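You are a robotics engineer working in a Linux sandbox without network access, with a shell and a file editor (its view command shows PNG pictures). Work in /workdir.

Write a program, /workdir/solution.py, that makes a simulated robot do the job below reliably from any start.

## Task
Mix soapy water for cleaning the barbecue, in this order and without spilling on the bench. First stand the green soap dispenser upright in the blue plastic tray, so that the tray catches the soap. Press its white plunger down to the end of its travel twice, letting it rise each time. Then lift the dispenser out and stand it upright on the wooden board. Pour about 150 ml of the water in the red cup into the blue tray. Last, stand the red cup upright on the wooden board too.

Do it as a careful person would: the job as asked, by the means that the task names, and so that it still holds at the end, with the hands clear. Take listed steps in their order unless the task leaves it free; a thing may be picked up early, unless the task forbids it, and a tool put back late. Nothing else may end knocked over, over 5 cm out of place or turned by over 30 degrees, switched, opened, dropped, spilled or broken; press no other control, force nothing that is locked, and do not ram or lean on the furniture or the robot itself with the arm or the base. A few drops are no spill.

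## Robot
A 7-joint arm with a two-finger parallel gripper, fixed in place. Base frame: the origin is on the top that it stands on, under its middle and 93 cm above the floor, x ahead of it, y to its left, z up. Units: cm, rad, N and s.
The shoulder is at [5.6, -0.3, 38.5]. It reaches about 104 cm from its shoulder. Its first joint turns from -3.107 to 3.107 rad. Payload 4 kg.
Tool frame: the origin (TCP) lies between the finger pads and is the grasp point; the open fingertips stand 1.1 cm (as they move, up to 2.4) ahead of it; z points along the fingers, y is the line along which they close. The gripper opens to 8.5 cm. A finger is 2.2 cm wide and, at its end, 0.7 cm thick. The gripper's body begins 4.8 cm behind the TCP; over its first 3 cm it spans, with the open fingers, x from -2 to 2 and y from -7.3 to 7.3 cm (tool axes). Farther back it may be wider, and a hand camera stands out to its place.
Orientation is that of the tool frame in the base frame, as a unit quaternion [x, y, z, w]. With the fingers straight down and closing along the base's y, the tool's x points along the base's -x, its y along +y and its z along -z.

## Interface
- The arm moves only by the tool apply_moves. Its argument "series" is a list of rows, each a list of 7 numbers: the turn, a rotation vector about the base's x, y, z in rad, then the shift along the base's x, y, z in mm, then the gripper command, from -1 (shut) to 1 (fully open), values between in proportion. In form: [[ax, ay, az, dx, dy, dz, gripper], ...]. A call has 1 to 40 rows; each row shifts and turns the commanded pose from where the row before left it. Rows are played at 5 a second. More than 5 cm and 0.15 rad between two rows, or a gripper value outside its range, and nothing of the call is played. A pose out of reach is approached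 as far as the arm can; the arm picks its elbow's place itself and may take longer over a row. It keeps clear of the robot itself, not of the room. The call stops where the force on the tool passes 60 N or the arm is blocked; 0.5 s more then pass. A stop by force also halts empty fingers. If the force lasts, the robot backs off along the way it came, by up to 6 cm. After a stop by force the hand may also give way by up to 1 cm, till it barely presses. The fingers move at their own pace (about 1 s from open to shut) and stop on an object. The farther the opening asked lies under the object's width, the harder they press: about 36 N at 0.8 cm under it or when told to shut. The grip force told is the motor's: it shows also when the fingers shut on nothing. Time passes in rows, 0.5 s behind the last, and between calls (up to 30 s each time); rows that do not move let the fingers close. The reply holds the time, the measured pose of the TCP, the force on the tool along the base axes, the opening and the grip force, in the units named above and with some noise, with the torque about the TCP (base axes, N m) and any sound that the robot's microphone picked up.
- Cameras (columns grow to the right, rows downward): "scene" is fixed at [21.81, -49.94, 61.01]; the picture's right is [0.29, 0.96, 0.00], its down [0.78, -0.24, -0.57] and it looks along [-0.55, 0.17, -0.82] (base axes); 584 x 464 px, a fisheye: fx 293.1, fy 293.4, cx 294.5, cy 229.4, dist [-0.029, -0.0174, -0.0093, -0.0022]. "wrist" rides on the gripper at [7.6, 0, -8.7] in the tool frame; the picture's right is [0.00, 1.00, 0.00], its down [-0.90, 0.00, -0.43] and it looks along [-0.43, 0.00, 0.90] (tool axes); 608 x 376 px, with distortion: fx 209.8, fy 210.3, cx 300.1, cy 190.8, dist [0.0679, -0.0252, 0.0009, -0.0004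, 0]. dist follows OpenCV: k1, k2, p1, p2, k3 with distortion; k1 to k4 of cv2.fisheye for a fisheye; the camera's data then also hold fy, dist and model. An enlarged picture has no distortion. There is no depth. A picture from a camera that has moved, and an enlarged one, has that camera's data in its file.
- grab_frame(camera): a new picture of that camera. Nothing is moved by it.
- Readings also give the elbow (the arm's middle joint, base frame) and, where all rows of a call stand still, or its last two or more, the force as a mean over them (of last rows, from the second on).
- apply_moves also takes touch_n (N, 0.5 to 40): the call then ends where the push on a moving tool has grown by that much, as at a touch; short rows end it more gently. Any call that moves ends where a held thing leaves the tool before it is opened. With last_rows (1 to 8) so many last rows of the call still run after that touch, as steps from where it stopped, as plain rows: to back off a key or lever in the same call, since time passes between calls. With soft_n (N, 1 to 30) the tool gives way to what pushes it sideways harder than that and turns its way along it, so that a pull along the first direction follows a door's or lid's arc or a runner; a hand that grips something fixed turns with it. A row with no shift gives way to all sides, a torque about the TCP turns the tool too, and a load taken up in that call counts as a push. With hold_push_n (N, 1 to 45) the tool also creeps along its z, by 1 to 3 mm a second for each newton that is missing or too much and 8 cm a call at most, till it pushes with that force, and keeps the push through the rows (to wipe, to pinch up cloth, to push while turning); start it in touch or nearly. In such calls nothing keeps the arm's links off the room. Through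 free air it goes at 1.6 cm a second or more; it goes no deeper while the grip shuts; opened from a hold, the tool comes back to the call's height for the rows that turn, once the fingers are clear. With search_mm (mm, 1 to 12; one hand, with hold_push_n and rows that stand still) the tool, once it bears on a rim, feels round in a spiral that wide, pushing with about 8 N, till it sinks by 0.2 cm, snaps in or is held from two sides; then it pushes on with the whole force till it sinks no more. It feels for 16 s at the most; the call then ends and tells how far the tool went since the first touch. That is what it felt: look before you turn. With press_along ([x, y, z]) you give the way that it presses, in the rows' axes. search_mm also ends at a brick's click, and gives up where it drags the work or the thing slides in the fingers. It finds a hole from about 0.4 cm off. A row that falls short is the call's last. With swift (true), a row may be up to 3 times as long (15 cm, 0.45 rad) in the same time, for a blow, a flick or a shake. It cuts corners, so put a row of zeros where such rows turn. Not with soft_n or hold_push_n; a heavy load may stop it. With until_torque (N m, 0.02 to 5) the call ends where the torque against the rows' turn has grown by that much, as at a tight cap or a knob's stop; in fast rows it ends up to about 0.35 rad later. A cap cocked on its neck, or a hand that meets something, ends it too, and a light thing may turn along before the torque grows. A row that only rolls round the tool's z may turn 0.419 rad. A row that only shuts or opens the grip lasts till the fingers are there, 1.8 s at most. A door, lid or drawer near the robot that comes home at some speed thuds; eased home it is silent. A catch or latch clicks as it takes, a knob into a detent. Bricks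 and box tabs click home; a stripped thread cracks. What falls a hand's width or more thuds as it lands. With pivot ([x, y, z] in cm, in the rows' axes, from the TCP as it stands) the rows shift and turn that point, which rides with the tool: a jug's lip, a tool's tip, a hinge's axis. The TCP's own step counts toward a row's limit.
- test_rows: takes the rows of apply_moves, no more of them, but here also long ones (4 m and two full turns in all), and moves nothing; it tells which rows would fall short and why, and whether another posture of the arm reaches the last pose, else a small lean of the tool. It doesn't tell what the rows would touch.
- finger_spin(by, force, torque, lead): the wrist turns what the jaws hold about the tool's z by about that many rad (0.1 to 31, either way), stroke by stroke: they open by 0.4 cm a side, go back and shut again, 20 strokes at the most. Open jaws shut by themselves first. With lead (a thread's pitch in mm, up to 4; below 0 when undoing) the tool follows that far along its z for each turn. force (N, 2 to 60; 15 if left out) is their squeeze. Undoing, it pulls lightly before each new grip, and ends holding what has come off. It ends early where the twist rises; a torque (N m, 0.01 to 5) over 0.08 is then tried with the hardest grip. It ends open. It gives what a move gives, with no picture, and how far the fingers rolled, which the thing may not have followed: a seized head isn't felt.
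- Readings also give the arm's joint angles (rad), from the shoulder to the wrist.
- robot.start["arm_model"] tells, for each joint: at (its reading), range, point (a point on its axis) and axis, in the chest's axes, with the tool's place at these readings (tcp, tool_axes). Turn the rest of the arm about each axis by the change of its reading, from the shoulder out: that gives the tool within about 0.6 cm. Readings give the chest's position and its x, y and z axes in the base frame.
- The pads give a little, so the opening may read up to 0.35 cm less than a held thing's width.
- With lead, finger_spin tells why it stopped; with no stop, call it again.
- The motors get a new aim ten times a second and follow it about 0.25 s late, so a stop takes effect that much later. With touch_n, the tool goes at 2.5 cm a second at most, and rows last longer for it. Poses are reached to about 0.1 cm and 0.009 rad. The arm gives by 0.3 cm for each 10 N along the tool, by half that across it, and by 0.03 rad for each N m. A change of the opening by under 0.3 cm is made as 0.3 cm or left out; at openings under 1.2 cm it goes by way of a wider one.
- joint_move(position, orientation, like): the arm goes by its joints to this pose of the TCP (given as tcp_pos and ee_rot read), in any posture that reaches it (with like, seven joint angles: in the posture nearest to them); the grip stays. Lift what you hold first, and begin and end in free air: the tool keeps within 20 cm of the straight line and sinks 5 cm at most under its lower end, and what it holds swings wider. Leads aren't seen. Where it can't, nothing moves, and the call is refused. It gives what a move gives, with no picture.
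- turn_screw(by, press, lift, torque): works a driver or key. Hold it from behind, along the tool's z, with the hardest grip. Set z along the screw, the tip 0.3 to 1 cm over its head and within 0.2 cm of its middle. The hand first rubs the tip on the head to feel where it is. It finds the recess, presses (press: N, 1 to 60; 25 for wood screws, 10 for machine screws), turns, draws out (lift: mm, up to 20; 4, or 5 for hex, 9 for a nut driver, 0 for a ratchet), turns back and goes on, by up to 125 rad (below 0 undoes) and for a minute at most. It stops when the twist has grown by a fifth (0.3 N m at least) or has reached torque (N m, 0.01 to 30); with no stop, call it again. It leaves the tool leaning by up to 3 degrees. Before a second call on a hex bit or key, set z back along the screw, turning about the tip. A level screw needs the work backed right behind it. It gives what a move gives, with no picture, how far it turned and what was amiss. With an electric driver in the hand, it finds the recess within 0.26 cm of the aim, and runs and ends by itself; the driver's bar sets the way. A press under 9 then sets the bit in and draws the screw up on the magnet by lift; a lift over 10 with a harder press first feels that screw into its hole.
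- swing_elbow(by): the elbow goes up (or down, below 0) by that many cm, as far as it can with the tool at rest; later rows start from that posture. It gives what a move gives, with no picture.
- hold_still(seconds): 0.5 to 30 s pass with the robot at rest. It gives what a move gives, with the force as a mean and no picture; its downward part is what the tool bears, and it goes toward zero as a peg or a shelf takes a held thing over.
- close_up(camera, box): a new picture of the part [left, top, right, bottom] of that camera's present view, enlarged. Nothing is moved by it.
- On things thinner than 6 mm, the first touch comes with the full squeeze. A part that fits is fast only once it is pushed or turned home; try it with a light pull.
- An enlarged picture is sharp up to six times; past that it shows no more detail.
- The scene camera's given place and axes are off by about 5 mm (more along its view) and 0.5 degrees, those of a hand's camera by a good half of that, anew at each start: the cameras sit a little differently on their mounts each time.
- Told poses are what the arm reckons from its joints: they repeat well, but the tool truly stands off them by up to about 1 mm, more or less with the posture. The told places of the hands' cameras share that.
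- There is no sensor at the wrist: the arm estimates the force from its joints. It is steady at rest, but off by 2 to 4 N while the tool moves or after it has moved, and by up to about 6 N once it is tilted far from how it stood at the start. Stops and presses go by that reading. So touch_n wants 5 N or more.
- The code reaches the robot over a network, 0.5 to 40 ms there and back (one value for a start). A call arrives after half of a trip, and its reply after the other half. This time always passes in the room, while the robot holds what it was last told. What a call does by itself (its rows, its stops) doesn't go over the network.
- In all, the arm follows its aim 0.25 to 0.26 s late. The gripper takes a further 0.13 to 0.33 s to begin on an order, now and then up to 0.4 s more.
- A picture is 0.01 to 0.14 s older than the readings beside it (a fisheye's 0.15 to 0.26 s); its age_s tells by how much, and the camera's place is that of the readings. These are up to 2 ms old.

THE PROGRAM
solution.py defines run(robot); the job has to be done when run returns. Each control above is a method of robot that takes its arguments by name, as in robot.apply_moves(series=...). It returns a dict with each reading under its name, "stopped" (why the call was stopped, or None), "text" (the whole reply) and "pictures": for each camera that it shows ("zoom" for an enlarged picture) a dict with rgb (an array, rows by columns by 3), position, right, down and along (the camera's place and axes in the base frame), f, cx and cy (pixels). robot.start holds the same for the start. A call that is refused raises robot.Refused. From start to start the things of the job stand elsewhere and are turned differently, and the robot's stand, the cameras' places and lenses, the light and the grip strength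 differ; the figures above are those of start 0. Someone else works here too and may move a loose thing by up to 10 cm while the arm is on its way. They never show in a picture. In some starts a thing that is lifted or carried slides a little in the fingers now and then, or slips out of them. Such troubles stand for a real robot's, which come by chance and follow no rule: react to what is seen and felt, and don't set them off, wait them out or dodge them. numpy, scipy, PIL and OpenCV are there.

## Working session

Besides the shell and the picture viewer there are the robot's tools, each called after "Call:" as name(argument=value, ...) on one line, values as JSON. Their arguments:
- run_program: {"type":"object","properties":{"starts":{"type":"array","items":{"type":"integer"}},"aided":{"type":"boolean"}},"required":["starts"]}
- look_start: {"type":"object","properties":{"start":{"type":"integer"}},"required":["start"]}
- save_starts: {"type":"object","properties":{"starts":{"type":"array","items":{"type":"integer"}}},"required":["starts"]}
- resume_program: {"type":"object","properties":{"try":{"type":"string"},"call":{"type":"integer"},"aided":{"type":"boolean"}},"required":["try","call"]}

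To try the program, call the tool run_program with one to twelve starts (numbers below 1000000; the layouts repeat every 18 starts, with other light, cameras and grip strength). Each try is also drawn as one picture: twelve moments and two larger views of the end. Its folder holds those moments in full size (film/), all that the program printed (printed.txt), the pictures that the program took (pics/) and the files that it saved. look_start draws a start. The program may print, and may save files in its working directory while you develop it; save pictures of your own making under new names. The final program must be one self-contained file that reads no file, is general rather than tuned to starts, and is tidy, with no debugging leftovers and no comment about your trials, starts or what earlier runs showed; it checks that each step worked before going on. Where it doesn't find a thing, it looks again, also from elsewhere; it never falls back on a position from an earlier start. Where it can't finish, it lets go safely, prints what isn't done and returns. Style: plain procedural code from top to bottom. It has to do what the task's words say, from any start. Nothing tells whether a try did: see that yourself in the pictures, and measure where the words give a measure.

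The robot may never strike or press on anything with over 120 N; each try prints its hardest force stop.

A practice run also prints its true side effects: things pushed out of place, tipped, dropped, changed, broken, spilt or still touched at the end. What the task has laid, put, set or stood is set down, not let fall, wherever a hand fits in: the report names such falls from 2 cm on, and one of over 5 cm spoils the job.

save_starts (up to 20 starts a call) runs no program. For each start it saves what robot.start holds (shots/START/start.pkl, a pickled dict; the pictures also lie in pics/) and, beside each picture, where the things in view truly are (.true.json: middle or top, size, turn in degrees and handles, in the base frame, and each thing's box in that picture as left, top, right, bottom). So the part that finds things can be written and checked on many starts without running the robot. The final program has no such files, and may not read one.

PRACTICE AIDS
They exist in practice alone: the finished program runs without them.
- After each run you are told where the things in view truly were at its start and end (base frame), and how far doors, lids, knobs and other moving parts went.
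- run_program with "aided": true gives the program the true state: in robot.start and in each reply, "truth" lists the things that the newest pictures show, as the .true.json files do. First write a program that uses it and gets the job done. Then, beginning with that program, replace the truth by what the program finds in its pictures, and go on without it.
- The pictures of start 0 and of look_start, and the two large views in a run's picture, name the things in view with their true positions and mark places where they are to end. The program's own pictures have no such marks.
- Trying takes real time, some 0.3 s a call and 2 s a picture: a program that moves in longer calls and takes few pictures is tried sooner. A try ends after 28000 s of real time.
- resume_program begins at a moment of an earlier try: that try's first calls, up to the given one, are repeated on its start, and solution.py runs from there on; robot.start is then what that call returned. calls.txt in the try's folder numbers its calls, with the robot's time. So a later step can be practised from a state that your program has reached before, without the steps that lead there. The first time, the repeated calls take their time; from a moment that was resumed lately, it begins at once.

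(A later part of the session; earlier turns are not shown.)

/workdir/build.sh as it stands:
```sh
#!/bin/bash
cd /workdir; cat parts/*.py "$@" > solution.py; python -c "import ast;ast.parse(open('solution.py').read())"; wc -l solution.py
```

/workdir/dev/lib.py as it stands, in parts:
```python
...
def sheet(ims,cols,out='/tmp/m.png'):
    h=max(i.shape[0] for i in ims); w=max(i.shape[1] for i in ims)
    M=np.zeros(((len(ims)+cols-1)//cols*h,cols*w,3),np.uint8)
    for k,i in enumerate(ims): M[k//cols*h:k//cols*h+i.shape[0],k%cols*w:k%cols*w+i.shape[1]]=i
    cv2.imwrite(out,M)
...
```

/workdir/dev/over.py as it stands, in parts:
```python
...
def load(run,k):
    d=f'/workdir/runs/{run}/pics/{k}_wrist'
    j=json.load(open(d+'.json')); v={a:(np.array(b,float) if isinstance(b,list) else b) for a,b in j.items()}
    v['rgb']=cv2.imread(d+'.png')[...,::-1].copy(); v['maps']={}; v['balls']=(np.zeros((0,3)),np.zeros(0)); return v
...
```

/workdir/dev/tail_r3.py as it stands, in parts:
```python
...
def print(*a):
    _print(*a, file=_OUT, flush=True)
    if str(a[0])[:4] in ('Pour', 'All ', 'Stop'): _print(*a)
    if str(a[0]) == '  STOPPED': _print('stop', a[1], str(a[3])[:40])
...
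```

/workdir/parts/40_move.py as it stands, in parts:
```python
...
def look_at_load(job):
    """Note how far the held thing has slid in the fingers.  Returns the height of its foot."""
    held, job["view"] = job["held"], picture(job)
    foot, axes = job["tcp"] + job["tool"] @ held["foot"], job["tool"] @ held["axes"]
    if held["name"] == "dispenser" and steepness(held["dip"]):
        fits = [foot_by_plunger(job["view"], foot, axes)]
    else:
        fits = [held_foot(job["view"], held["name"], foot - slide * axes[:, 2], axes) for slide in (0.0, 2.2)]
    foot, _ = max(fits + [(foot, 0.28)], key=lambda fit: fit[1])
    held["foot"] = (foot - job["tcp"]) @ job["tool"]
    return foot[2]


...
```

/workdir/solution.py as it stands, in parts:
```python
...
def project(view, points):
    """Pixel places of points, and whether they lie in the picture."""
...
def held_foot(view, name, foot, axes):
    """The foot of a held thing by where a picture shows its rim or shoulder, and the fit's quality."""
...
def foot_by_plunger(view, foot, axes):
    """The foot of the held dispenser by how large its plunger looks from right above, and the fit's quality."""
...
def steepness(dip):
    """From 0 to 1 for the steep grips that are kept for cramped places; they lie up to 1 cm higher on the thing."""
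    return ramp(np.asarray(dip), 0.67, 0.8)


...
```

View /workdir/dev/over.png

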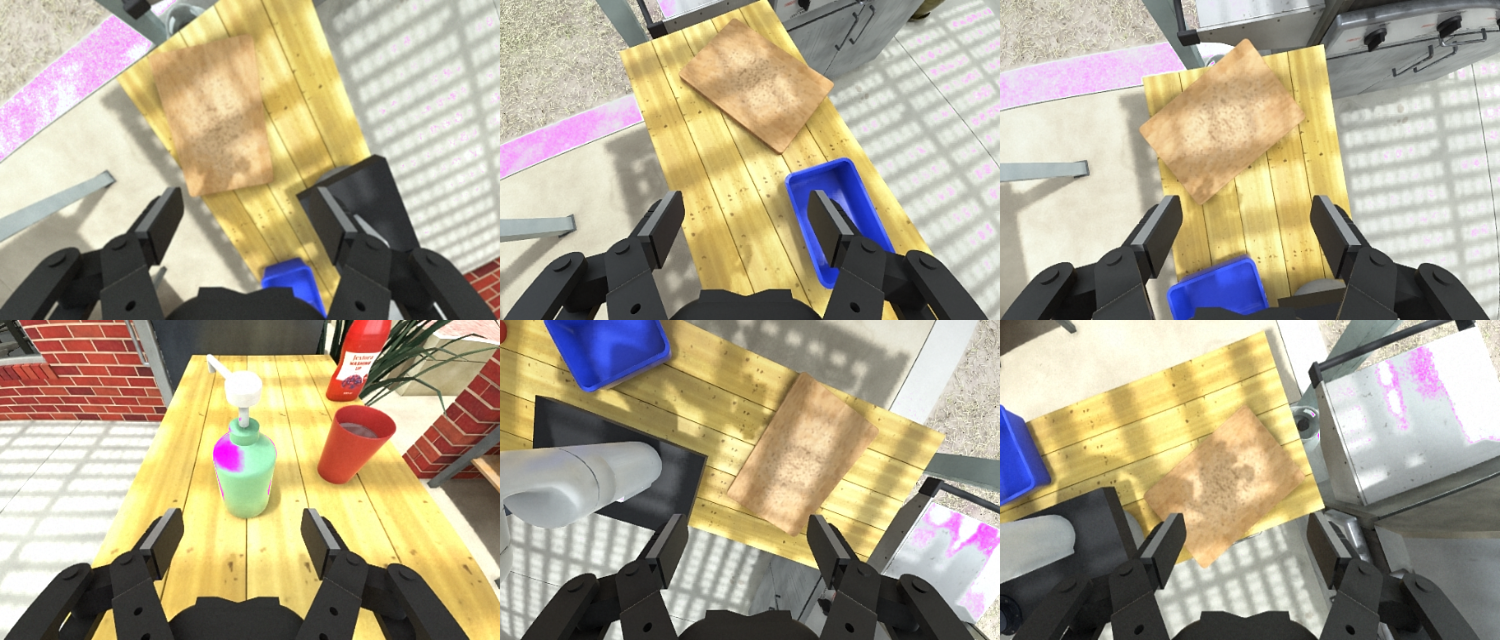

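```bash
cd /workdir && ./build.sh dev/tail.py; cat dev/odd.sh
```

```text
1576 solution.py
#!/bin/bash
for r in /workdir/runs/$1*; do
 o=$(grep -E "STOPPED|REFUSED|UNSEEN|toppled|-> (False|None) " $r/debug.txt | grep -vE "\] (let_go|duck|pump|pour|stand) " | sed -E "s/ tcp .*//; s/ \[\]//; s/'//g; s/  +/ /g; s/; the commanded.*//; s/^\[ *([0-9]+) +[0-9.]+s\]/\1/; s/ MOVED.*//" | cut -c1-70 | tr '\n' '|')
 echo "${r##*start}: $o" | cut -c1-${2:-700}
done
```

Call:
run_program(starts=[1060,493,495,504,511,513,522,529,531,510])

```text
start 1060: the program ran to its end; ended at 395 s after 264 calls; force stops 0; side effects: none; picture: runs/045_start1060/film.png
truly, at the start (base frame, cm): dish soap dispenser middle [46.2, -18.0, 6.6], turned -17.0 degrees; blue plastic tray middle [49.8, -41.8, 2.8], turned 126.0 degrees; dish soap pump middle [45.8, -19.2, 16.5], slid to -0.0 (shut 0.0, open 1.3); wooden board middle [76.9, -69.3, 1.1], turned 161.0 degrees; plastic cup middle [25.7, -21.3, 5.0], turned -45.0 degrees; washing-up liquid middle [23.3, 12.0, 11.3], turned 45.0 degrees
truly, at the end (base frame, cm): dish soap dispenser middle [74.0, -61.7, 8.8], turned 86.0 degrees; blue plastic tray middle [49.9, -41.8, 2.8], turned 126.0 degrees; dish soap pump middle [75.2, -61.8, 18.7], slid to -0.0 (shut 0.0, open 1.3); wooden board middle [76.9, -69.3, 1.1], turned 161.0 degrees; plastic cup middle [64.9, -70.9, 7.2], turned -165.0 degrees
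truly, parts that move: dish soap pump slides from 0 (shut) to 13 (open) mm: -0 at the start, -0 to 13 on the way, -0 at the end; top bench drawer slides from 0 (shut) to 330 (open) mm: 0 at the start, 0 to 0 on the way, 0 at the end
Poured about 154 of 198 ml.
All steps are done.

start 493: the program ran to its end; ended at 436 s after 289 calls; force stops 0; side effects: none; picture: runs/045_start493/film.png
truly, at the start (base frame, cm): dish soap dispenser middle [1.9, 49.2, 6.6], turned 119.0 degrees; blue plastic tray middle [28.1, 13.7, 2.8], turned 132.0 degrees; dish soap pump middle [3.0, 49.8, 16.5], slid to -0.0 (shut 0.0, open 1.3); wooden board middle [17.3, -35.9, 1.1], turned 167.0 degrees; plastic cup middle [21.1, 44.0, 5.0], turned -91.0 degrees
truly, at the end (base frame, cm): dish soap dispenser middle [27.9, -38.1, 8.8], turned 27.0 degrees; blue plastic tray middle [28.1, 13.7, 2.8], turned 132.0 degrees; dish soap pump middle [28.4, -39.2, 18.7], slid to -0.0 (shut 0.0, open 1.3); wooden board middle [17.3, -35.9, 1.1], turned 167.0 degrees; plastic cup middle [12.2, -34.7, 7.2], turned 158.0 degrees
truly, parts that move: dish soap pump slides from 0 (shut) to 13 (open) mm: -0 at the start, -0 to 13 on the way, -0 at the end; left grill knob turns from 0 (shut) to 180 (open) degrees: 0 at the start, 0 to 0 on the way, 0 at the end
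Poured about 149 of 205 ml.
All steps are done.

start 495: the program ran to its end; ended at 324 s after 219 calls; force stops 0; side effects: none; picture: runs/045_start495/film.png
truly, at the start (base frame, cm): dish soap dispenser middle [0.6, 33.3, 6.6], turned 52.0 degrees; blue plastic tray middle [28.0, 19.1, 2.8], turned -100.0 degrees; dish soap pump middle [1.6, 32.5, 16.5], slid to -0.0 (shut 0.0, open 1.3); wooden board middle [21.2, -37.8, 1.1], turned 70.0 degrees; plastic cup middle [14.9, 49.5, 5.0], turned 111.0 degrees
truly, at the end (base frame, cm): dish soap dispenser middle [17.2, -48.1, 8.8], turned -100.0 degrees; blue plastic tray middle [28.0, 19.1, 2.8], turned -100.0 degrees; dish soap pump middle [16.0, -47.9, 18.7], slid to -0.0 (shut 0.0, open 1.3); wooden board middle [21.2, -37.8, 1.1], turned 70.0 degrees; plastic cup middle [24.7, -27.4, 7.2], turned 11.0 degrees
truly, parts that move: dish soap pump slides from 0 (shut) to 13 (open) mm: -0 at the start, -0 to 13 on the way, -0 at the end
Poured about 153 of 197 ml.
All steps are done.

start 504: the program ran to its end; ended at 519 s after 349 calls; force stops 0; side effects: none; picture: runs/045_start504/film.png
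truly, at the start (base frame, cm): dish soap dispenser middle [5.4, 32.6, 6.6], turned -31.0 degrees; blue plastic tray middle [25.7, -12.6, 2.8], turned -171.0 degrees; dish soap pump middle [4.8, 31.5, 16.5], slid to -0.0 (shut 0.0, open 1.3); wooden board middle [18.2, -54.5, 1.1], turned -151.0 degrees; plastic cup middle [16.7, 28.0, 5.0], turned 10.0 degrees
truly, at the end (base frame, cm): dish soap dispenser middle [28.6, -49.4, 8.8], turned 163.0 degrees; blue plastic tray middle [25.7, -12.6, 2.8], turned -171.0 degrees; dish soap pump middle [28.9, -48.2, 18.7], slid to -0.0 (shut 0.0, open 1.3); wooden board middle [18.2, -54.5, 1.1], turned -151.0 degrees; plastic cup middle [14.0, -57.9, 7.2], turned -164.0 degrees
truly, parts that move: dish soap pump slides from 0 (shut) to 13 (open) mm: -0 at the start, -0 to 13 on the way, -0 at the end; top bench drawer slides from 0 (shut) to 330 (open) mm: 0 at the start, 0 to 0 on the way, 0 at the end
Poured about 155 of 205 ml.
All steps are done.

start 511: the program ran to its end; ended at 288 s after 188 calls; force stops 0; side effects: none; picture: runs/045_start511/film.png
truly, at the start (base frame, cm): dish soap dispenser middle [1.9, 49.2, 6.6], turned 119.0 degrees; blue plastic tray middle [28.1, 13.7, 2.8], turned 132.0 degrees; dish soap pump middle [3.0, 49.8, 16.5], slid to -0.0 (shut 0.0, open 1.3); wooden board middle [17.3, -35.9, 1.1], turned 167.0 degrees; plastic cup middle [21.1, 44.0, 5.0], turned -91.0 degrees; washing-up liquid middle [28.5, 65.0, 11.3], turned 0.0 degrees
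truly, at the end (base frame, cm): dish soap dispenser middle [6.8, -33.6, 8.8], turned -82.0 degrees; blue plastic tray middle [28.1, 13.7, 2.8], turned 132.0 degrees; dish soap pump middle [5.6, -33.7, 18.7], slid to -0.0 (shut 0.0, open 1.3); wooden board middle [17.3, -35.9, 1.1], turned 167.0 degrees; plastic cup middle [28.0, -38.3, 7.2], turned -51.0 degrees
truly, parts that move: dish soap pump slides from 0 (shut) to 13 (open) mm: -0 at the start, -0 to 13 on the way, -0 at the end
Poured about 153 of 200 ml.
All steps are done.

start 513: the program ran to its end; ended at 435 s after 288 calls; force stops 0; side effects: none; picture: runs/045_start513/film.png
truly, at the start (base frame, cm): dish soap dispenser middle [0.6, 33.3, 6.6], turned 52.0 degrees; blue plastic tray middle [28.0, 19.1, 2.8], turned -100.0 degrees; dish soap pump middle [1.6, 32.5, 16.5], slid to -0.0 (shut 0.0, open 1.3); wooden board middle [21.2, -37.8, 1.1], turned 70.0 degrees; plastic cup middle [14.9, 49.5, 5.0], turned 111.0 degrees
truly, at the end (base frame, cm): dish soap dispenser middle [18.0, -49.7, 8.8], turned -86.0 degrees; blue plastic tray middle [28.0, 19.1, 2.8], turned -100.0 degrees; dish soap pump middle [16.8, -49.8, 18.7], slid to -0.0 (shut 0.0, open 1.3); wooden board middle [21.2, -37.8, 1.1], turned 70.0 degrees; plastic cup middle [23.7, -28.8, 7.2], turned 119.0 degrees
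truly, parts that move: dish soap pump slides from 0 (shut) to 13 (open) mm: -0 at the start, -0 to 13 on the way, -0 at the end
Poured about 155 of 207 ml.
All steps are done.

start 522: the program ran to its end; ended at 410 s after 279 calls; force stops 0; side effects: none; picture: runs/045_start522/film.png
truly, at the start (base frame, cm): dish soap dispenser middle [5.4, 32.6, 6.6], turned -31.0 degrees; blue plastic tray middle [25.7, -12.6, 2.8], turned -171.0 degrees; dish soap pump middle [4.8, 31.5, 16.5], slid to -0.0 (shut 0.0, open 1.3); wooden board middle [18.2, -54.5, 1.1], turned -151.0 degrees; plastic cup middle [16.7, 28.0, 5.0], turned 10.0 degrees
truly, at the end (base frame, cm): dish soap dispenser middle [27.7, -49.4, 8.8], turned -172.0 degrees; blue plastic tray middle [25.7, -12.6, 2.8], turned -171.0 degrees; dish soap pump middle [27.5, -48.2, 18.7], slid to -0.0 (shut 0.0, open 1.3); wooden board middle [18.2, -54.5, 1.1], turned -151.0 degrees; plastic cup middle [13.3, -57.2, 7.2], turned -121.0 degrees
truly, parts that move: dish soap pump slides from 0 (shut) to 13 (open) mm: -0 at the start, -0 to 13 on the way, -0 at the end; top bench drawer slides from 0 (shut) to 330 (open) mm: 0 at the start, 0 to 0 on the way, 0 at the end
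Poured about 154 of 204 ml.
All steps are done.

start 529: the program ran to its end; ended at 319 s after 203 calls; force stops 0; side effects: none; picture: runs/045_start529/film.png
truly, at the start (base frame, cm): dish soap dispenser middle [1.9, 49.2, 6.6], turned 119.0 degrees; blue plastic tray middle [28.1, 13.7, 2.8], turned 132.0 degrees; dish soap pump middle [3.0, 49.8, 16.5], slid to -0.0 (shut 0.0, open 1.3); wooden board middle [17.3, -35.9, 1.1], turned 167.0 degrees; plastic cup middle [21.1, 44.0, 5.0], turned -91.0 degrees; washing-up liquid middle [28.5, 65.0, 11.3], turned 0.0 degrees
truly, at the end (base frame, cm): dish soap dispenser middle [28.0, -38.6, 8.8], turned -41.0 degrees; blue plastic tray middle [28.1, 13.7, 2.8], turned 132.0 degrees; dish soap pump middle [27.2, -39.6, 18.7], slid to -0.0 (shut 0.0, open 1.3); wooden board middle [17.3, -35.9, 1.1], turned 167.0 degrees; plastic cup middle [13.6, -29.2, 7.2], turned 118.0 degrees
truly, parts that move: dish soap pump slides from 0 (shut) to 13 (open) mm: -0 at the start, -0 to 13 on the way, -0 at the end; left grill knob turns from 0 (shut) to 180 (open) degrees: 0 at the start, 0 to 0 on the way, 0 at the end
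Poured about 147 of 196 ml.
All steps are done.

start 531: the program ran to its end; ended at 366 s after 240 calls; force stops 0; side effects: none; picture: runs/045_start531/film.png
truly, at the start (base frame, cm): dish soap dispenser middle [0.6, 33.3, 6.6], turned 52.0 degrees; blue plastic tray middle [28.0, 19.1, 2.8], turned -100.0 degrees; dish soap pump middle [1.6, 32.5, 16.5], slid to -0.0 (shut 0.0, open 1.3); wooden board middle [21.2, -37.8, 1.1], turned 70.0 degrees; plastic cup middle [14.9, 49.5, 5.0], turned 111.0 degrees
truly, at the end (base frame, cm): dish soap dispenser middle [17.4, -48.6, 8.8], turned -99.0 degrees; blue plastic tray middle [28.0, 19.1, 2.8], turned -100.0 degrees; dish soap pump middle [16.1, -48.4, 18.7], slid to -0.0 (shut 0.0, open 1.3); wooden board middle [21.2, -37.8, 1.1], turned 70.0 degrees; plastic cup middle [25.1, -27.9, 7.2], turned 11.0 degrees
truly, parts that move: dish soap pump slides from 0 (shut) to 13 (open) mm: -0 at the start, -0 to 13 on the way, -0 at the end
Poured about 149 of 201 ml.
All steps are done.

start 510: the program ran to its end; ended at 299 s after 189 calls; force stops 0; side effects: none; picture: runs/045_start510/film.png
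truly, at the start (base frame, cm): dish soap dispenser middle [5.7, -24.3, 6.6], turned -68.0 degrees; blue plastic tray middle [8.9, -42.6, 2.8], turned 11.0 degrees; dish soap pump middle [4.6, -24.8, 16.5], slid to -0.0 (shut 0.0, open 1.3); wooden board middle [11.0, -84.4, 1.1], turned -150.0 degrees; plastic cup middle [33.7, 1.1, 5.0], turned -74.0 degrees
truly, at the end (base frame, cm): dish soap dispenser middle [20.3, -79.3, 8.8], turned -13.0 degrees; blue plastic tray middle [8.9, -42.6, 2.8], turned 11.0 degrees; dish soap pump middle [20.0, -80.5, 18.7], slid to -0.0 (shut 0.0, open 1.3); wooden board middle [11.0, -84.4, 1.1], turned -150.0 degrees; plastic cup middle [1.5, -90.2, 7.2], turned 117.0 degrees
truly, parts that move: dish soap pump slides from 0 (shut) to 13 (open) mm: -0 at the start, -0 to 13 on the way, -0 at the end; left grill knob turns from 0 (shut) to 180 (open) degrees: 0 at the start, 0 to 0 on the way, 0 at the end
Poured about 149 of 197 ml.
All steps are done.
```

```bash
cd /workdir && dev/odd.sh 045 | cut -c1-150 | head -80; grep -E "look|stroke|water" runs/045_start1060/debug.txt | cut -c1-90
```

```text
1060: 42 close_in [dispenser] -> False|44 take [dispenser] -> False| toppled [ 55.01 -19.9 6.41] [-0.06 -0.06 1. ] q0.51 2.2s|66 look boar@(77.3,-68.7
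493: 41 close_in [dispenser] -> False|43 take [dispenser] -> False| toppled [ 1.5 42.47 5.66] [ 0.05 -0.06 1. ] q0.77 2.2s|63 look boar@(17.2,-36.3) q
495: 
504:  REFUSED 7 joint_move it found no way there; nothing moved|78 lower -> False|105 lower -> False|121 lower -> False| toppled [ 8.14 -23.24 6.23] [
510: 
511: 
513: 34 close_in [dispenser] -> False|36 take [dispenser] -> False| toppled [ 6.33 39.99 5.87] [0.06 0.01 1. ] q0.77 2.5s|44 look boar@(21.4,-38.2) q0
522:  REFUSED 15 joint_move it found no way there; nothing moved| REFUSED 16 joint_move it found no way there; nothing moved| REFUSED 22 joint_move it
529: 
531:  REFUSED 18 joint_move it found no way there; nothing moved|48 close_in [dispenser] -> False|50 take [dispenser] -> False| REFUSED 59 joint_move 
[ 21  30.1s] look disp@(46.4,-18.0) q0.92 s1.00 m0.7 
[ 23  31.3s] look disp@(46.3,-18.0) q0.77 s1.00 m0.1 
[ 30  42.0s] look disp@(46.1,-17.9) q0.67 s1.00 m0.3 
[ 40  59.1s] look disp@(54.8,-20.2) q0.87 s1.00 m9.0 
[ 42  60.4s] look disp@(54.8,-20.2) q0.87 s1.00 m0.1 
[ 66  98.9s] look tray@(49.8,-41.9) q0.95 s1.00 m0.7 
[ 66  98.9s] look boar@(77.3,-68.7) q0.00 s0.00 UNSEEN MOVED tray@(49.8,-41.9)
[ 70 106.5s] look disp@(55.0,-20.3) q0.71 s1.00 m0.4 
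[ 74 112.8s] look disp@(54.8,-20.4) q0.89 s1.00 m0.2 
[ 76 115.6s] look disp@(54.8,-20.4) q0.91 s1.00 m0.0 
[ 98 149.4s] look disp@(48.3,-38.2) q0.59 s1.00 m1.1 
[100 150.8s] look disp@(48.3,-38.3) q0.58 s1.00 m0.0 
[100 150.8s] look tray@(49.6,-42.0) q0.89 s1.00 m0.2 MOVED disp@(48.3,-38.3)
[103 154.6s] look disp@(47.9,-39.4) q0.50 s1.00 m1.3 
[105 155.9s] look disp@(47.9,-39.4) q0.63 s1.00 m0.1 
[116 176.1s] stroke [] -> True tcp [ 47.15 -39.96  22.42] w 0.0 q [-1.12  0.95 -0.84  1.26
[126 191.9s] stroke [] -> True tcp [ 47.21 -39.97  22.3 ] w 0.0 q [-1.12  0.95 -0.84  1.26
[130 197.6s] look disp@(48.1,-39.6) q0.56 s1.00 m0.3 
[134 202.7s] look disp@(48.2,-39.4) q0.84 s1.00 m0.2 
[136 205.4s] look disp@(48.2,-39.4) q0.78 s1.00 m0.0 
[162 243.8s] look disp@(74.0,-61.7) q0.48 s1.00 m0.1 
[162 243.8s] look boar@(77.1,-69.4) q0.38 s1.00 m0.7 MOVED disp@(74.0,-61.7)
[166 249.7s] look cup@(25.7,-21.0) q0.97 s1.00 m0.2 
[170 255.7s] look cup@(25.6,-21.1) q0.89 s1.00 m0.2 
[172 258.4s] look cup@(25.6,-21.1) q0.93 s1.00 m0.1 
[192 282.4s] water 198 lean 0 true tilt None
[199 302.2s] water 44 lean 0 true tilt None
[212 318.7s] look boar@(77.0,-69.4) q0.39 s0.43 m0.2 
[241 360.1s] look boar@(77.1,-69.4) q0.49 s0.41 m9.5 
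[243 361.6s] look boar@(77.0,-69.3) q0.42 s0.41 m0.1 
[262 392.4s] look cup@(65.0,-71.0) q0.95 s1.00 m0.1 
[262 392.4s] look boar@(76.9,-69.6) q0.45 s1.00 m0.2 MOVED cup@(65.0,-71.0)
[264 394.5s] look disp@(74.0,-61.5) q0.70 s1.00 m0.2 
[264 394.5s] look boar@(77.0,-69.6) q0.39 s1.00 m0.1 MOVED disp@(74.0,-61.5)
```

```bash
cd /workdir && grep -E "lower|lift|take|carry|let_go|load|look tray|scene" runs/045_start504/debug.txt | cut -c1-105 | head -44; dev/odd.sh 045_start522; python - <<'E'
import pickle,numpy as np
L=pickle.load(open('/workdir/runs/045_start504/log.pkl','rb'))
for n,name,k,r in L['log']:
    if (72<=n<=79 or 100<=n<=105 or 116<=n<=124) and 'clock' in r: print(n,name,k.get('touch_n'),r['tcp_pos'],r['width'],r['wrist_force'],r.get('stopped'))
E
python - <<'E'
import pickle,numpy as np,cv2,sys
sys.path.insert(0,'/workdir')
import solution as S
V=pickle.load(open('/workdir/runs/045_start504/log.pkl','rb'))['views']
ims=[]
for v,nx in zip(V,V[1:]):
    if v['held'] and v['n']<125 and v['view'].get('model')=='radial' and nx['held']:
        view=v['view'];h=nx['held']; foot,axes=view['tcp']+view['tool']@h['foot'],view['tool']@h['axes']
        im=view['rgb'][...,::-1].copy()
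        u,w,_=S.project(view,foot+(S.AROUND*3.7+9.9*S.UP)@axes.T)
        for a,b in zip(u,w): cv2.circle(im,(int(a),int(b)),1,(0,0,255),-1)
        im=im[:,110:500].copy(); cv2.putText(im,'%d %d'%(v['n'],np.degrees(h['dip'])),(3,16),0,0.6,(0,0,255),2); ims.append(im)
ims=ims[:12]
while len(ims)%4: ims.append(0*ims[0])
cv2.imwrite('/workdir/dev/sheet.png',np.vstack([np.hstack(ims[i:i+4]) for i in range(0,len(ims),4)]))
E
rm -f debug.txt
```

```text
[ 33  48.2s] scene tray None
[ 33  48.2s] scene board None
[ 46  72.1s] load grip 8.0 foot z 5.6
[ 46  72.1s] lift [] -> True tcp [ 5.49 32.87 13.69] w 7.44 q [ 0.98  1.28 -0.9   1.44  0.46  1.55  2.38]
[ 46  72.1s] take ['dispenser'] -> True tcp [ 5.49 32.87 13.69] w 7.44 q [ 0.98  1.28 -0.9   1.44  0.46  
[ 47  72.1s] scene tray 0.0
[ 72 109.9s] scene tray 0.1
[ 72 109.9s] carry ['tray'] -> {'dip': 0.73, 'turn': -0.17, 'cost': 1.49} tcp [ 28.93 -11.58  16.96] w 7.
[ 73 109.9s] load grip 8.0 foot z 8.9
[ 78 116.4s] load grip 8.0 foot z 1.9
[ 78 116.4s] lower [] -> False tcp [ 28.97 -11.7    9.93] w 7.39 q [ 0.73  1.42  1.18  1.95 -0.66  1.16 -
[ 80 118.6s] scene tray None
[ 81 118.6s] load grip 8.0 foot z 8.9
[ 90 134.7s] look tray@(25.8,-12.3) q0.98 s0.68 m0.3 
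[ 91 134.7s] load grip 8.0 foot z 6.0
[100 147.8s] scene tray 0.0
[100 147.8s] carry ['tray'] -> {'dip': 0.73, 'turn': -0.17, 'cost': 1.35} tcp [ 29.2  -11.79  16.96] w 7.
[101 147.8s] load grip 8.0 foot z 8.9
[105 153.1s] load grip 8.0 foot z 2.5
[105 153.1s] lower [] -> False tcp [ 29.28 -11.61  10.57] w 7.39 q [ 0.61  1.43  1.21  1.86 -0.66  1.32 -
[117 171.1s] load grip 8.1 foot z 5.5
[121 175.2s] load grip 8.1 foot z 2.3
[121 175.2s] lower [] -> False tcp [  7.15 -21.28  10.42] w 7.39 q [-0.71  1.21  0.89  1.92 -0.5   1.22 -
[124 180.5s] let_go [] -> None tcp [ 11.61 -29.03  18.43] w 8.52 q [-0.7   1.12  0.97  1.62 -0.4   1.56 -
[141 207.1s] look tray@(25.5,-12.6) q0.92 s0.60 m0.4 
[174 267.4s] load grip 7.6 foot z 5.6
[174 267.4s] lift [] -> True tcp [  8.13 -23.47  13.16] w 7.44 q [-2.44  1.31 -0.89  1.78  0.35  1.29  2.
[174 267.4s] take ['dispenser'] -> True tcp [  8.13 -23.47  13.16] w 7.44 q [-2.44  1.31 -0.89  1.78  0.3
[175 267.4s] scene tray None
[176 267.4s] load grip 7.6 foot z 5.6
[181 274.3s] look tray@(25.6,-12.4) q0.98 s0.48 m0.2 
[182 274.3s] load grip 7.5 foot z 6.5
[189 282.8s] scene tray 0.1
[189 282.8s] carry ['tray'] -> {'dip': 0.58, 'turn': 1.05, 'cost': 1.32} tcp [ 29.03 -12.36  16.38] w 7.3
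[190 282.8s] load grip 8.0 foot z 8.3
[195 290.2s] load grip 8.4 foot z 0.3
[195 290.2s] lower [] -> True tcp [ 28.9  -12.31   8.79] w 7.39 q [-1.27  1.39 -0.81  1.61  0.39  1.38  2
[197 294.4s] let_go [] -> None tcp [ 33.46 -21.31  15.42] w 8.52 q [-1.23  1.34 -0.85  1.25  0.33  1.73  
[201 299.4s] look tray@(25.7,-12.5) q0.95 s1.00 m0.1 MOVED disp@(28.8,-11.9)
[234 355.7s] load grip 7.7 foot z 8.8
[234 355.7s] lift [] -> True tcp [ 28.88 -12.29  16.53] w 7.44 q [-1.29  1.27 -0.93  1.64  0.35  1.5   2.
[234 355.7s] take ['dispenser'] -> True tcp [ 28.88 -12.29  16.53] w 7.44 q [-1.29  1.27 -0.93  1.64  0.3
[235 355.7s] scene board None
[236 355.7s] load grip 7.8 foot z 8.7
522:  REFUSED 15 joint_move it found no way there; nothing moved| REFUSED 16 joint_move it found no way there; nothing moved| REFUSED 22 joint_move it found no way there; nothing moved| REFUSED 23 joint_move it found no way there; nothing moved| REFUSED 24 joint_move it found no way there; nothing moved| REFUSED 25 joint_move it found no way there; nothing moved|
74 apply_moves None [29.0, -11.62, 16.97] 7.39 [0.1, -3.0, -4.7] None
75 apply_moves 8 [29.04, -11.67, 10.31] 7.39 [0.7, -1.6, -4.1] None
76 apply_moves 6 [28.99, -11.69, 9.93] 7.39 [0.4, -2.2, -2.6] stopped in row 4: the force on the tool changed by as much as was asked; the commanded pose now lies on the row's line, as far along as the tool got
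77 apply_moves 6 [28.97, -11.7, 9.93] 7.39 [0.4, -2.3, -2.9] stopped in row 2: the force on the tool changed by as much as was asked; the commanded pose now lies on the row's line, as far along as the tool got
79 apply_moves None [28.93, -11.7, 16.97] 7.39 [-0.7, -1.7, -5.1] None
102 apply_moves None [29.24, -11.66, 16.96] 7.39 [0.8, 0.4, -3.9] None
103 apply_moves 8 [29.27, -11.63, 10.56] 7.39 [2.8, -1.6, 5.0] None
104 apply_moves 6 [29.28, -11.61, 10.57] 7.39 [1.3, -1.8, -2.1] stopped in row 3: the force on the tool changed by as much as was asked; the commanded pose now lies on the row's line, as far along as the tool got
116 joint_move None [7.08, -21.24, 13.61] 7.39 [0.7, 0.2, -4.2] None
118 apply_moves None [7.1, -21.24, 13.54] 7.39 [1.1, 0.3, -4.3] None
119 apply_moves 8 [7.2, -21.24, 10.43] 7.39 [2.2, 1.0, -1.0] stopped in row 7: the force on the tool changed by as much as was asked; the commanded pose now lies on the row's line, as far along as the tool got
120 apply_moves 6 [7.15, -21.28, 10.42] 7.39 [2.7, 1.4, -1.4] stopped in row 3: the force on the tool changed by as much as was asked; the commanded pose now lies on the row's line, as far along as the tool got
122 apply_moves 8 [7.19, -21.19, 10.43] 7.39 [2.4, 1.1, -2.2] stopped in row 3: the force on the tool changed by as much as was asked; the commanded pose now lies on the row's line, as far along as the tool got
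123 apply_moves None [7.13, -21.29, 10.43] 8.52 [2.3, 0.5, 1.4] None
124 apply_moves None [11.61, -29.03, 18.43] 8.52 [2.1, 2.6, 0.9] None
```

View /workdir/dev/sheet.png

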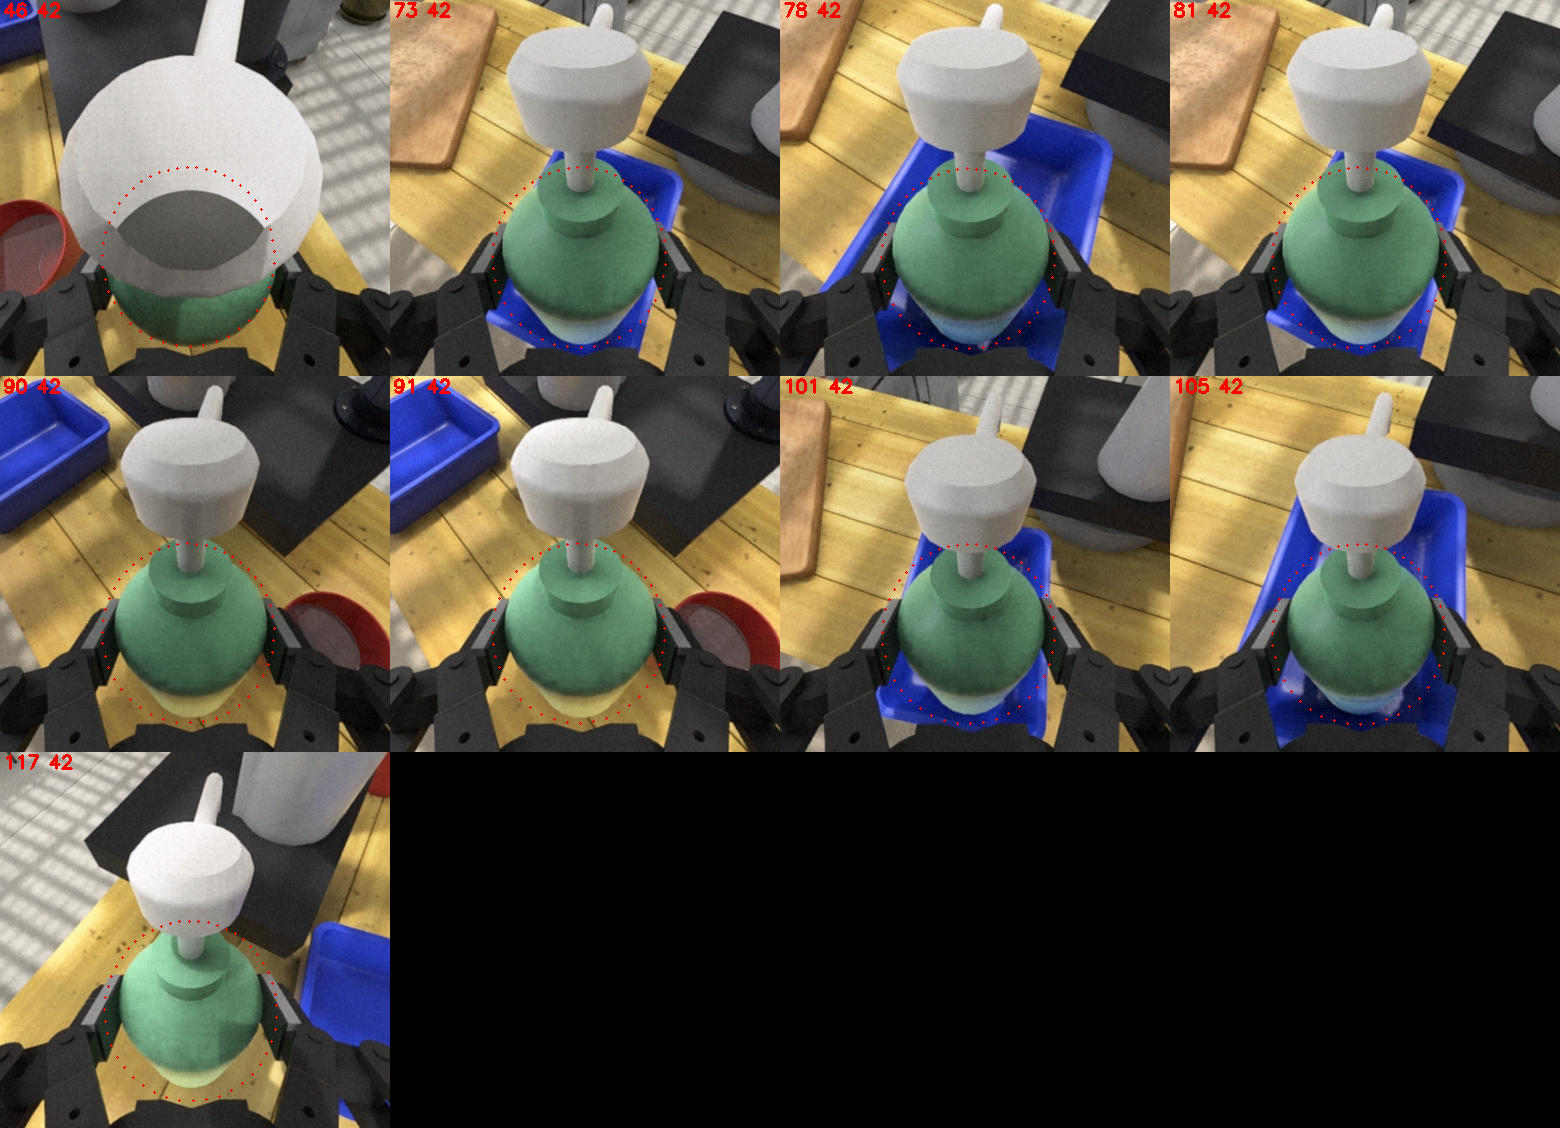

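```bash
cd /workdir && python - <<'E'
def sub(p,a,b):
    p='parts/'+p; s=open(p).read()
    assert s.count(a)==1,a
    open(p,'w').write(s.replace(a,b))
sub('40_move.py','''    if held["name"] == "dispenser" and steepness(held["dip"]):
        fits = [foot_by_plunger(job["view"], foot, axes)]
    else:
        fits = [held_foot(job["view"], held["name"], foot - slide * axes[:, 2], axes) for slide in (0.0, 2.2)]
''','''    fits = [held_foot(job["view"], held["name"], foot - slide * axes[:, 2], axes) for slide in (0.0, 2.2)]
    if held["name"] == "dispenser" and steepness(held["dip"]):  # the plunger may hide the shoulder
        fits.append(foot_by_plunger(job["view"], foot, axes))
''')
E
./build.sh; cat > dev/head4.py <<'E'
import pickle,numpy as np,sys,glob
sys.path.insert(0,'/workdir')
from solution import *
for f in sorted(glob.glob('/workdir/runs/04[235]*/log.pkl')):
    V=pickle.load(open(f,'rb'))['views']; foot_t=None; out=[]
    for v in V:
        h=v['held']
        if not h or h['name']!='dispenser' or h['dip']<0.7: foot_t=None; continue
        if v['view'].get('model')!='radial' or v['width']<6.9: continue
        if foot_t is None: foot_t=h['foot']
        view=dict(v['view'],maps={}); foot,axes=view['tcp']+view['tool']@foot_t,view['tool']@h['axes']
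        b=max([held_foot(view,'dispenser',foot-s*axes[:,2],axes) for s in (0,2.2)],key=lambda f:f[1]); p=foot_by_plunger(view,foot,axes)
        g=lambda f:(view['tcp']-f)@axes[:,2]
        best=max([b,p,(foot,0.28)],key=lambda f:f[1]); foot_t=(best[0]-view['tcp'])@view['tool']
        out.append('%d: b%.1f/%.2f h%.1f/%.2f'%(v['n'],g(b[0]),b[1],g(p[0]),p[1]))
    if out: print(f.split('/')[3],' | '.join(out))
E
OMP_NUM_THREADS=1 python dev/head4.py
```

```text
1488 solution.py
042_start1051 3: b10.6/0.23 h11.1/0.88 | 10: b11.5/0.34 h11.6/0.86 | 12: b11.6/0.33 h11.5/0.87 | 13: b11.6/0.33 h11.5/0.88 | 21: b11.6/0.35 h11.4/0.91
043_start1051 3: b10.6/0.23 h11.1/0.88 | 9: b12.2/0.24 h11.1/0.89 | 11: b12.2/0.24 h11.2/0.88 | 12: b12.1/0.25 h11.1/0.88 | 47: b8.1/0.37 h8.0/0.85 | 57: b8.0/0.35 h8.1/0.48 | 63: b8.0/0.33 h8.1/0.45 | 68: b8.1/0.34 h8.2/0.45 | 70: b8.1/0.33 h8.4/0.44 | 71: b8.4/0.26 h8.3/0.42 | 76: b8.2/0.34 h8.2/0.49 | 84: b8.1/0.38 h7.9/0.64 | 89: b8.0/0.37 h8.1/0.92
045_start493 79: b8.6/0.00 h8.6/0.96 | 87: b8.6/0.00 h8.7/0.86 | 91: b8.7/0.00 h8.6/0.87 | 94: b8.6/0.00 h8.6/0.87 | 103: b8.6/0.00 h8.7/0.86 | 105: b8.7/0.00 h8.6/0.79 | 106: b8.6/0.00 h8.6/0.82 | 118: b8.6/-0.00 h8.7/0.73
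045_start495 43: b8.7/0.00 h8.7/0.95 | 54: b8.7/0.00 h8.8/0.81
045_start504 46: b8.2/0.21 h8.0/0.66 | 73: b9.2/0.71 h9.4/0.24 | 78: b9.1/0.70 h8.3/0.33 | 81: b9.1/0.72 h8.1/0.30 | 90: b9.5/0.71 h8.3/0.30 | 91: b9.4/0.73 h8.6/0.30 | 101: b9.8/0.72 h8.8/0.32 | 105: b9.9/0.74 h8.8/0.33 | 117: b10.0/0.80 h9.0/0.35 | 121: b10.0/0.80 h9.0/0.32
045_start511 37: b8.2/0.25 h8.0/0.94 | 51: b8.7/0.25 h8.1/0.53
045_start513 58: b8.5/0.00 h8.4/0.90 | 60: b8.4/0.00 h8.3/0.87 | 64: b8.3/0.00 h8.3/0.90 | 65: b8.3/0.00 h8.4/0.87 | 77: b8.4/0.00 h8.3/0.84 | 82: b8.3/0.00 h8.5/0.90
045_start522 71: b8.1/0.19 h8.1/0.67 | 73: b8.1/0.17 h8.1/0.66 | 94: b8.6/0.20 h8.2/0.91 | 95: b8.6/0.19 h8.1/0.90 | 105: b7.5/0.09 h8.1/0.92 | 110: b8.2/0.14 h8.2/0.84
045_start529 46: b8.0/0.34 h8.0/0.87 | 55: b8.0/0.23 h8.0/0.58 | 60: b8.0/0.28 h8.2/0.67
045_start531 76: b8.0/0.41 h7.2/0.37 | 86: b8.1/0.43 h8.1/0.68
```

```bash
cd /workdir && wc -l solution.py && awk 'length>120' solution.py | wc -l && grep -n -i -E "pickle|truth|debug|open\(|imwrite|\.save|trial|start [0-9]|TODO" solution.py; ls; ls dev | head -80; ls runs | tail -20
```

```text
1488 solution.py
0
build.sh
dev
ov.py
parts
pics
runs
shots
solution.py
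start0
BENCH.pkl
TH.pkl
b1.py
b2.py
base.py
boxed.py
bt1.py
bt2.py
bt3.py
bt4.py
bt5.py
bt6.py
c303.py
c306.py
c408.py
cal_pour.py
cam.py
collect_held.py
cs1.py
cs2.py
cs3.py
cup1024.png
dbg.sh
ducktest.py
ed.py
fake.py
final_a.py
final_b.py
final_c.py
fing.py
head1.png
head1.py
head2.py
head3.py
head4.py
held_s.pkl
ih1.py
ih2.py
ih3.py
inhand.py
kin.py
lean2.py
lib.py
low1051.png
lv1.py
lv2.py
mast.py
mont.py
netgap.py
nets.py
nets2.py
nets3.py
netstart.py
odd.sh
only_survey.py
over.png
over.py
over2.py
over3.py
pe1.py
pl1.py
ref.py
reg.py
rw.py
rw2.py
sc1.py
sc2.py
sheet.png
sheet.py
slips.py
slips038.png
steep.py
sv.py
t1.py
t10.py
t11.py
t12.py
t2.py
t3.py
t4.py
044_start1058
044_start1059
044_start1060
044_start1061
044_start1062
044_start1063
044_start1064
044_start1065
044_start1066
044_start1067
045_start1060
045_start493
045_start495
045_start504
045_start510
045_start511
045_start513
045_start522
045_start529
045_start531
```

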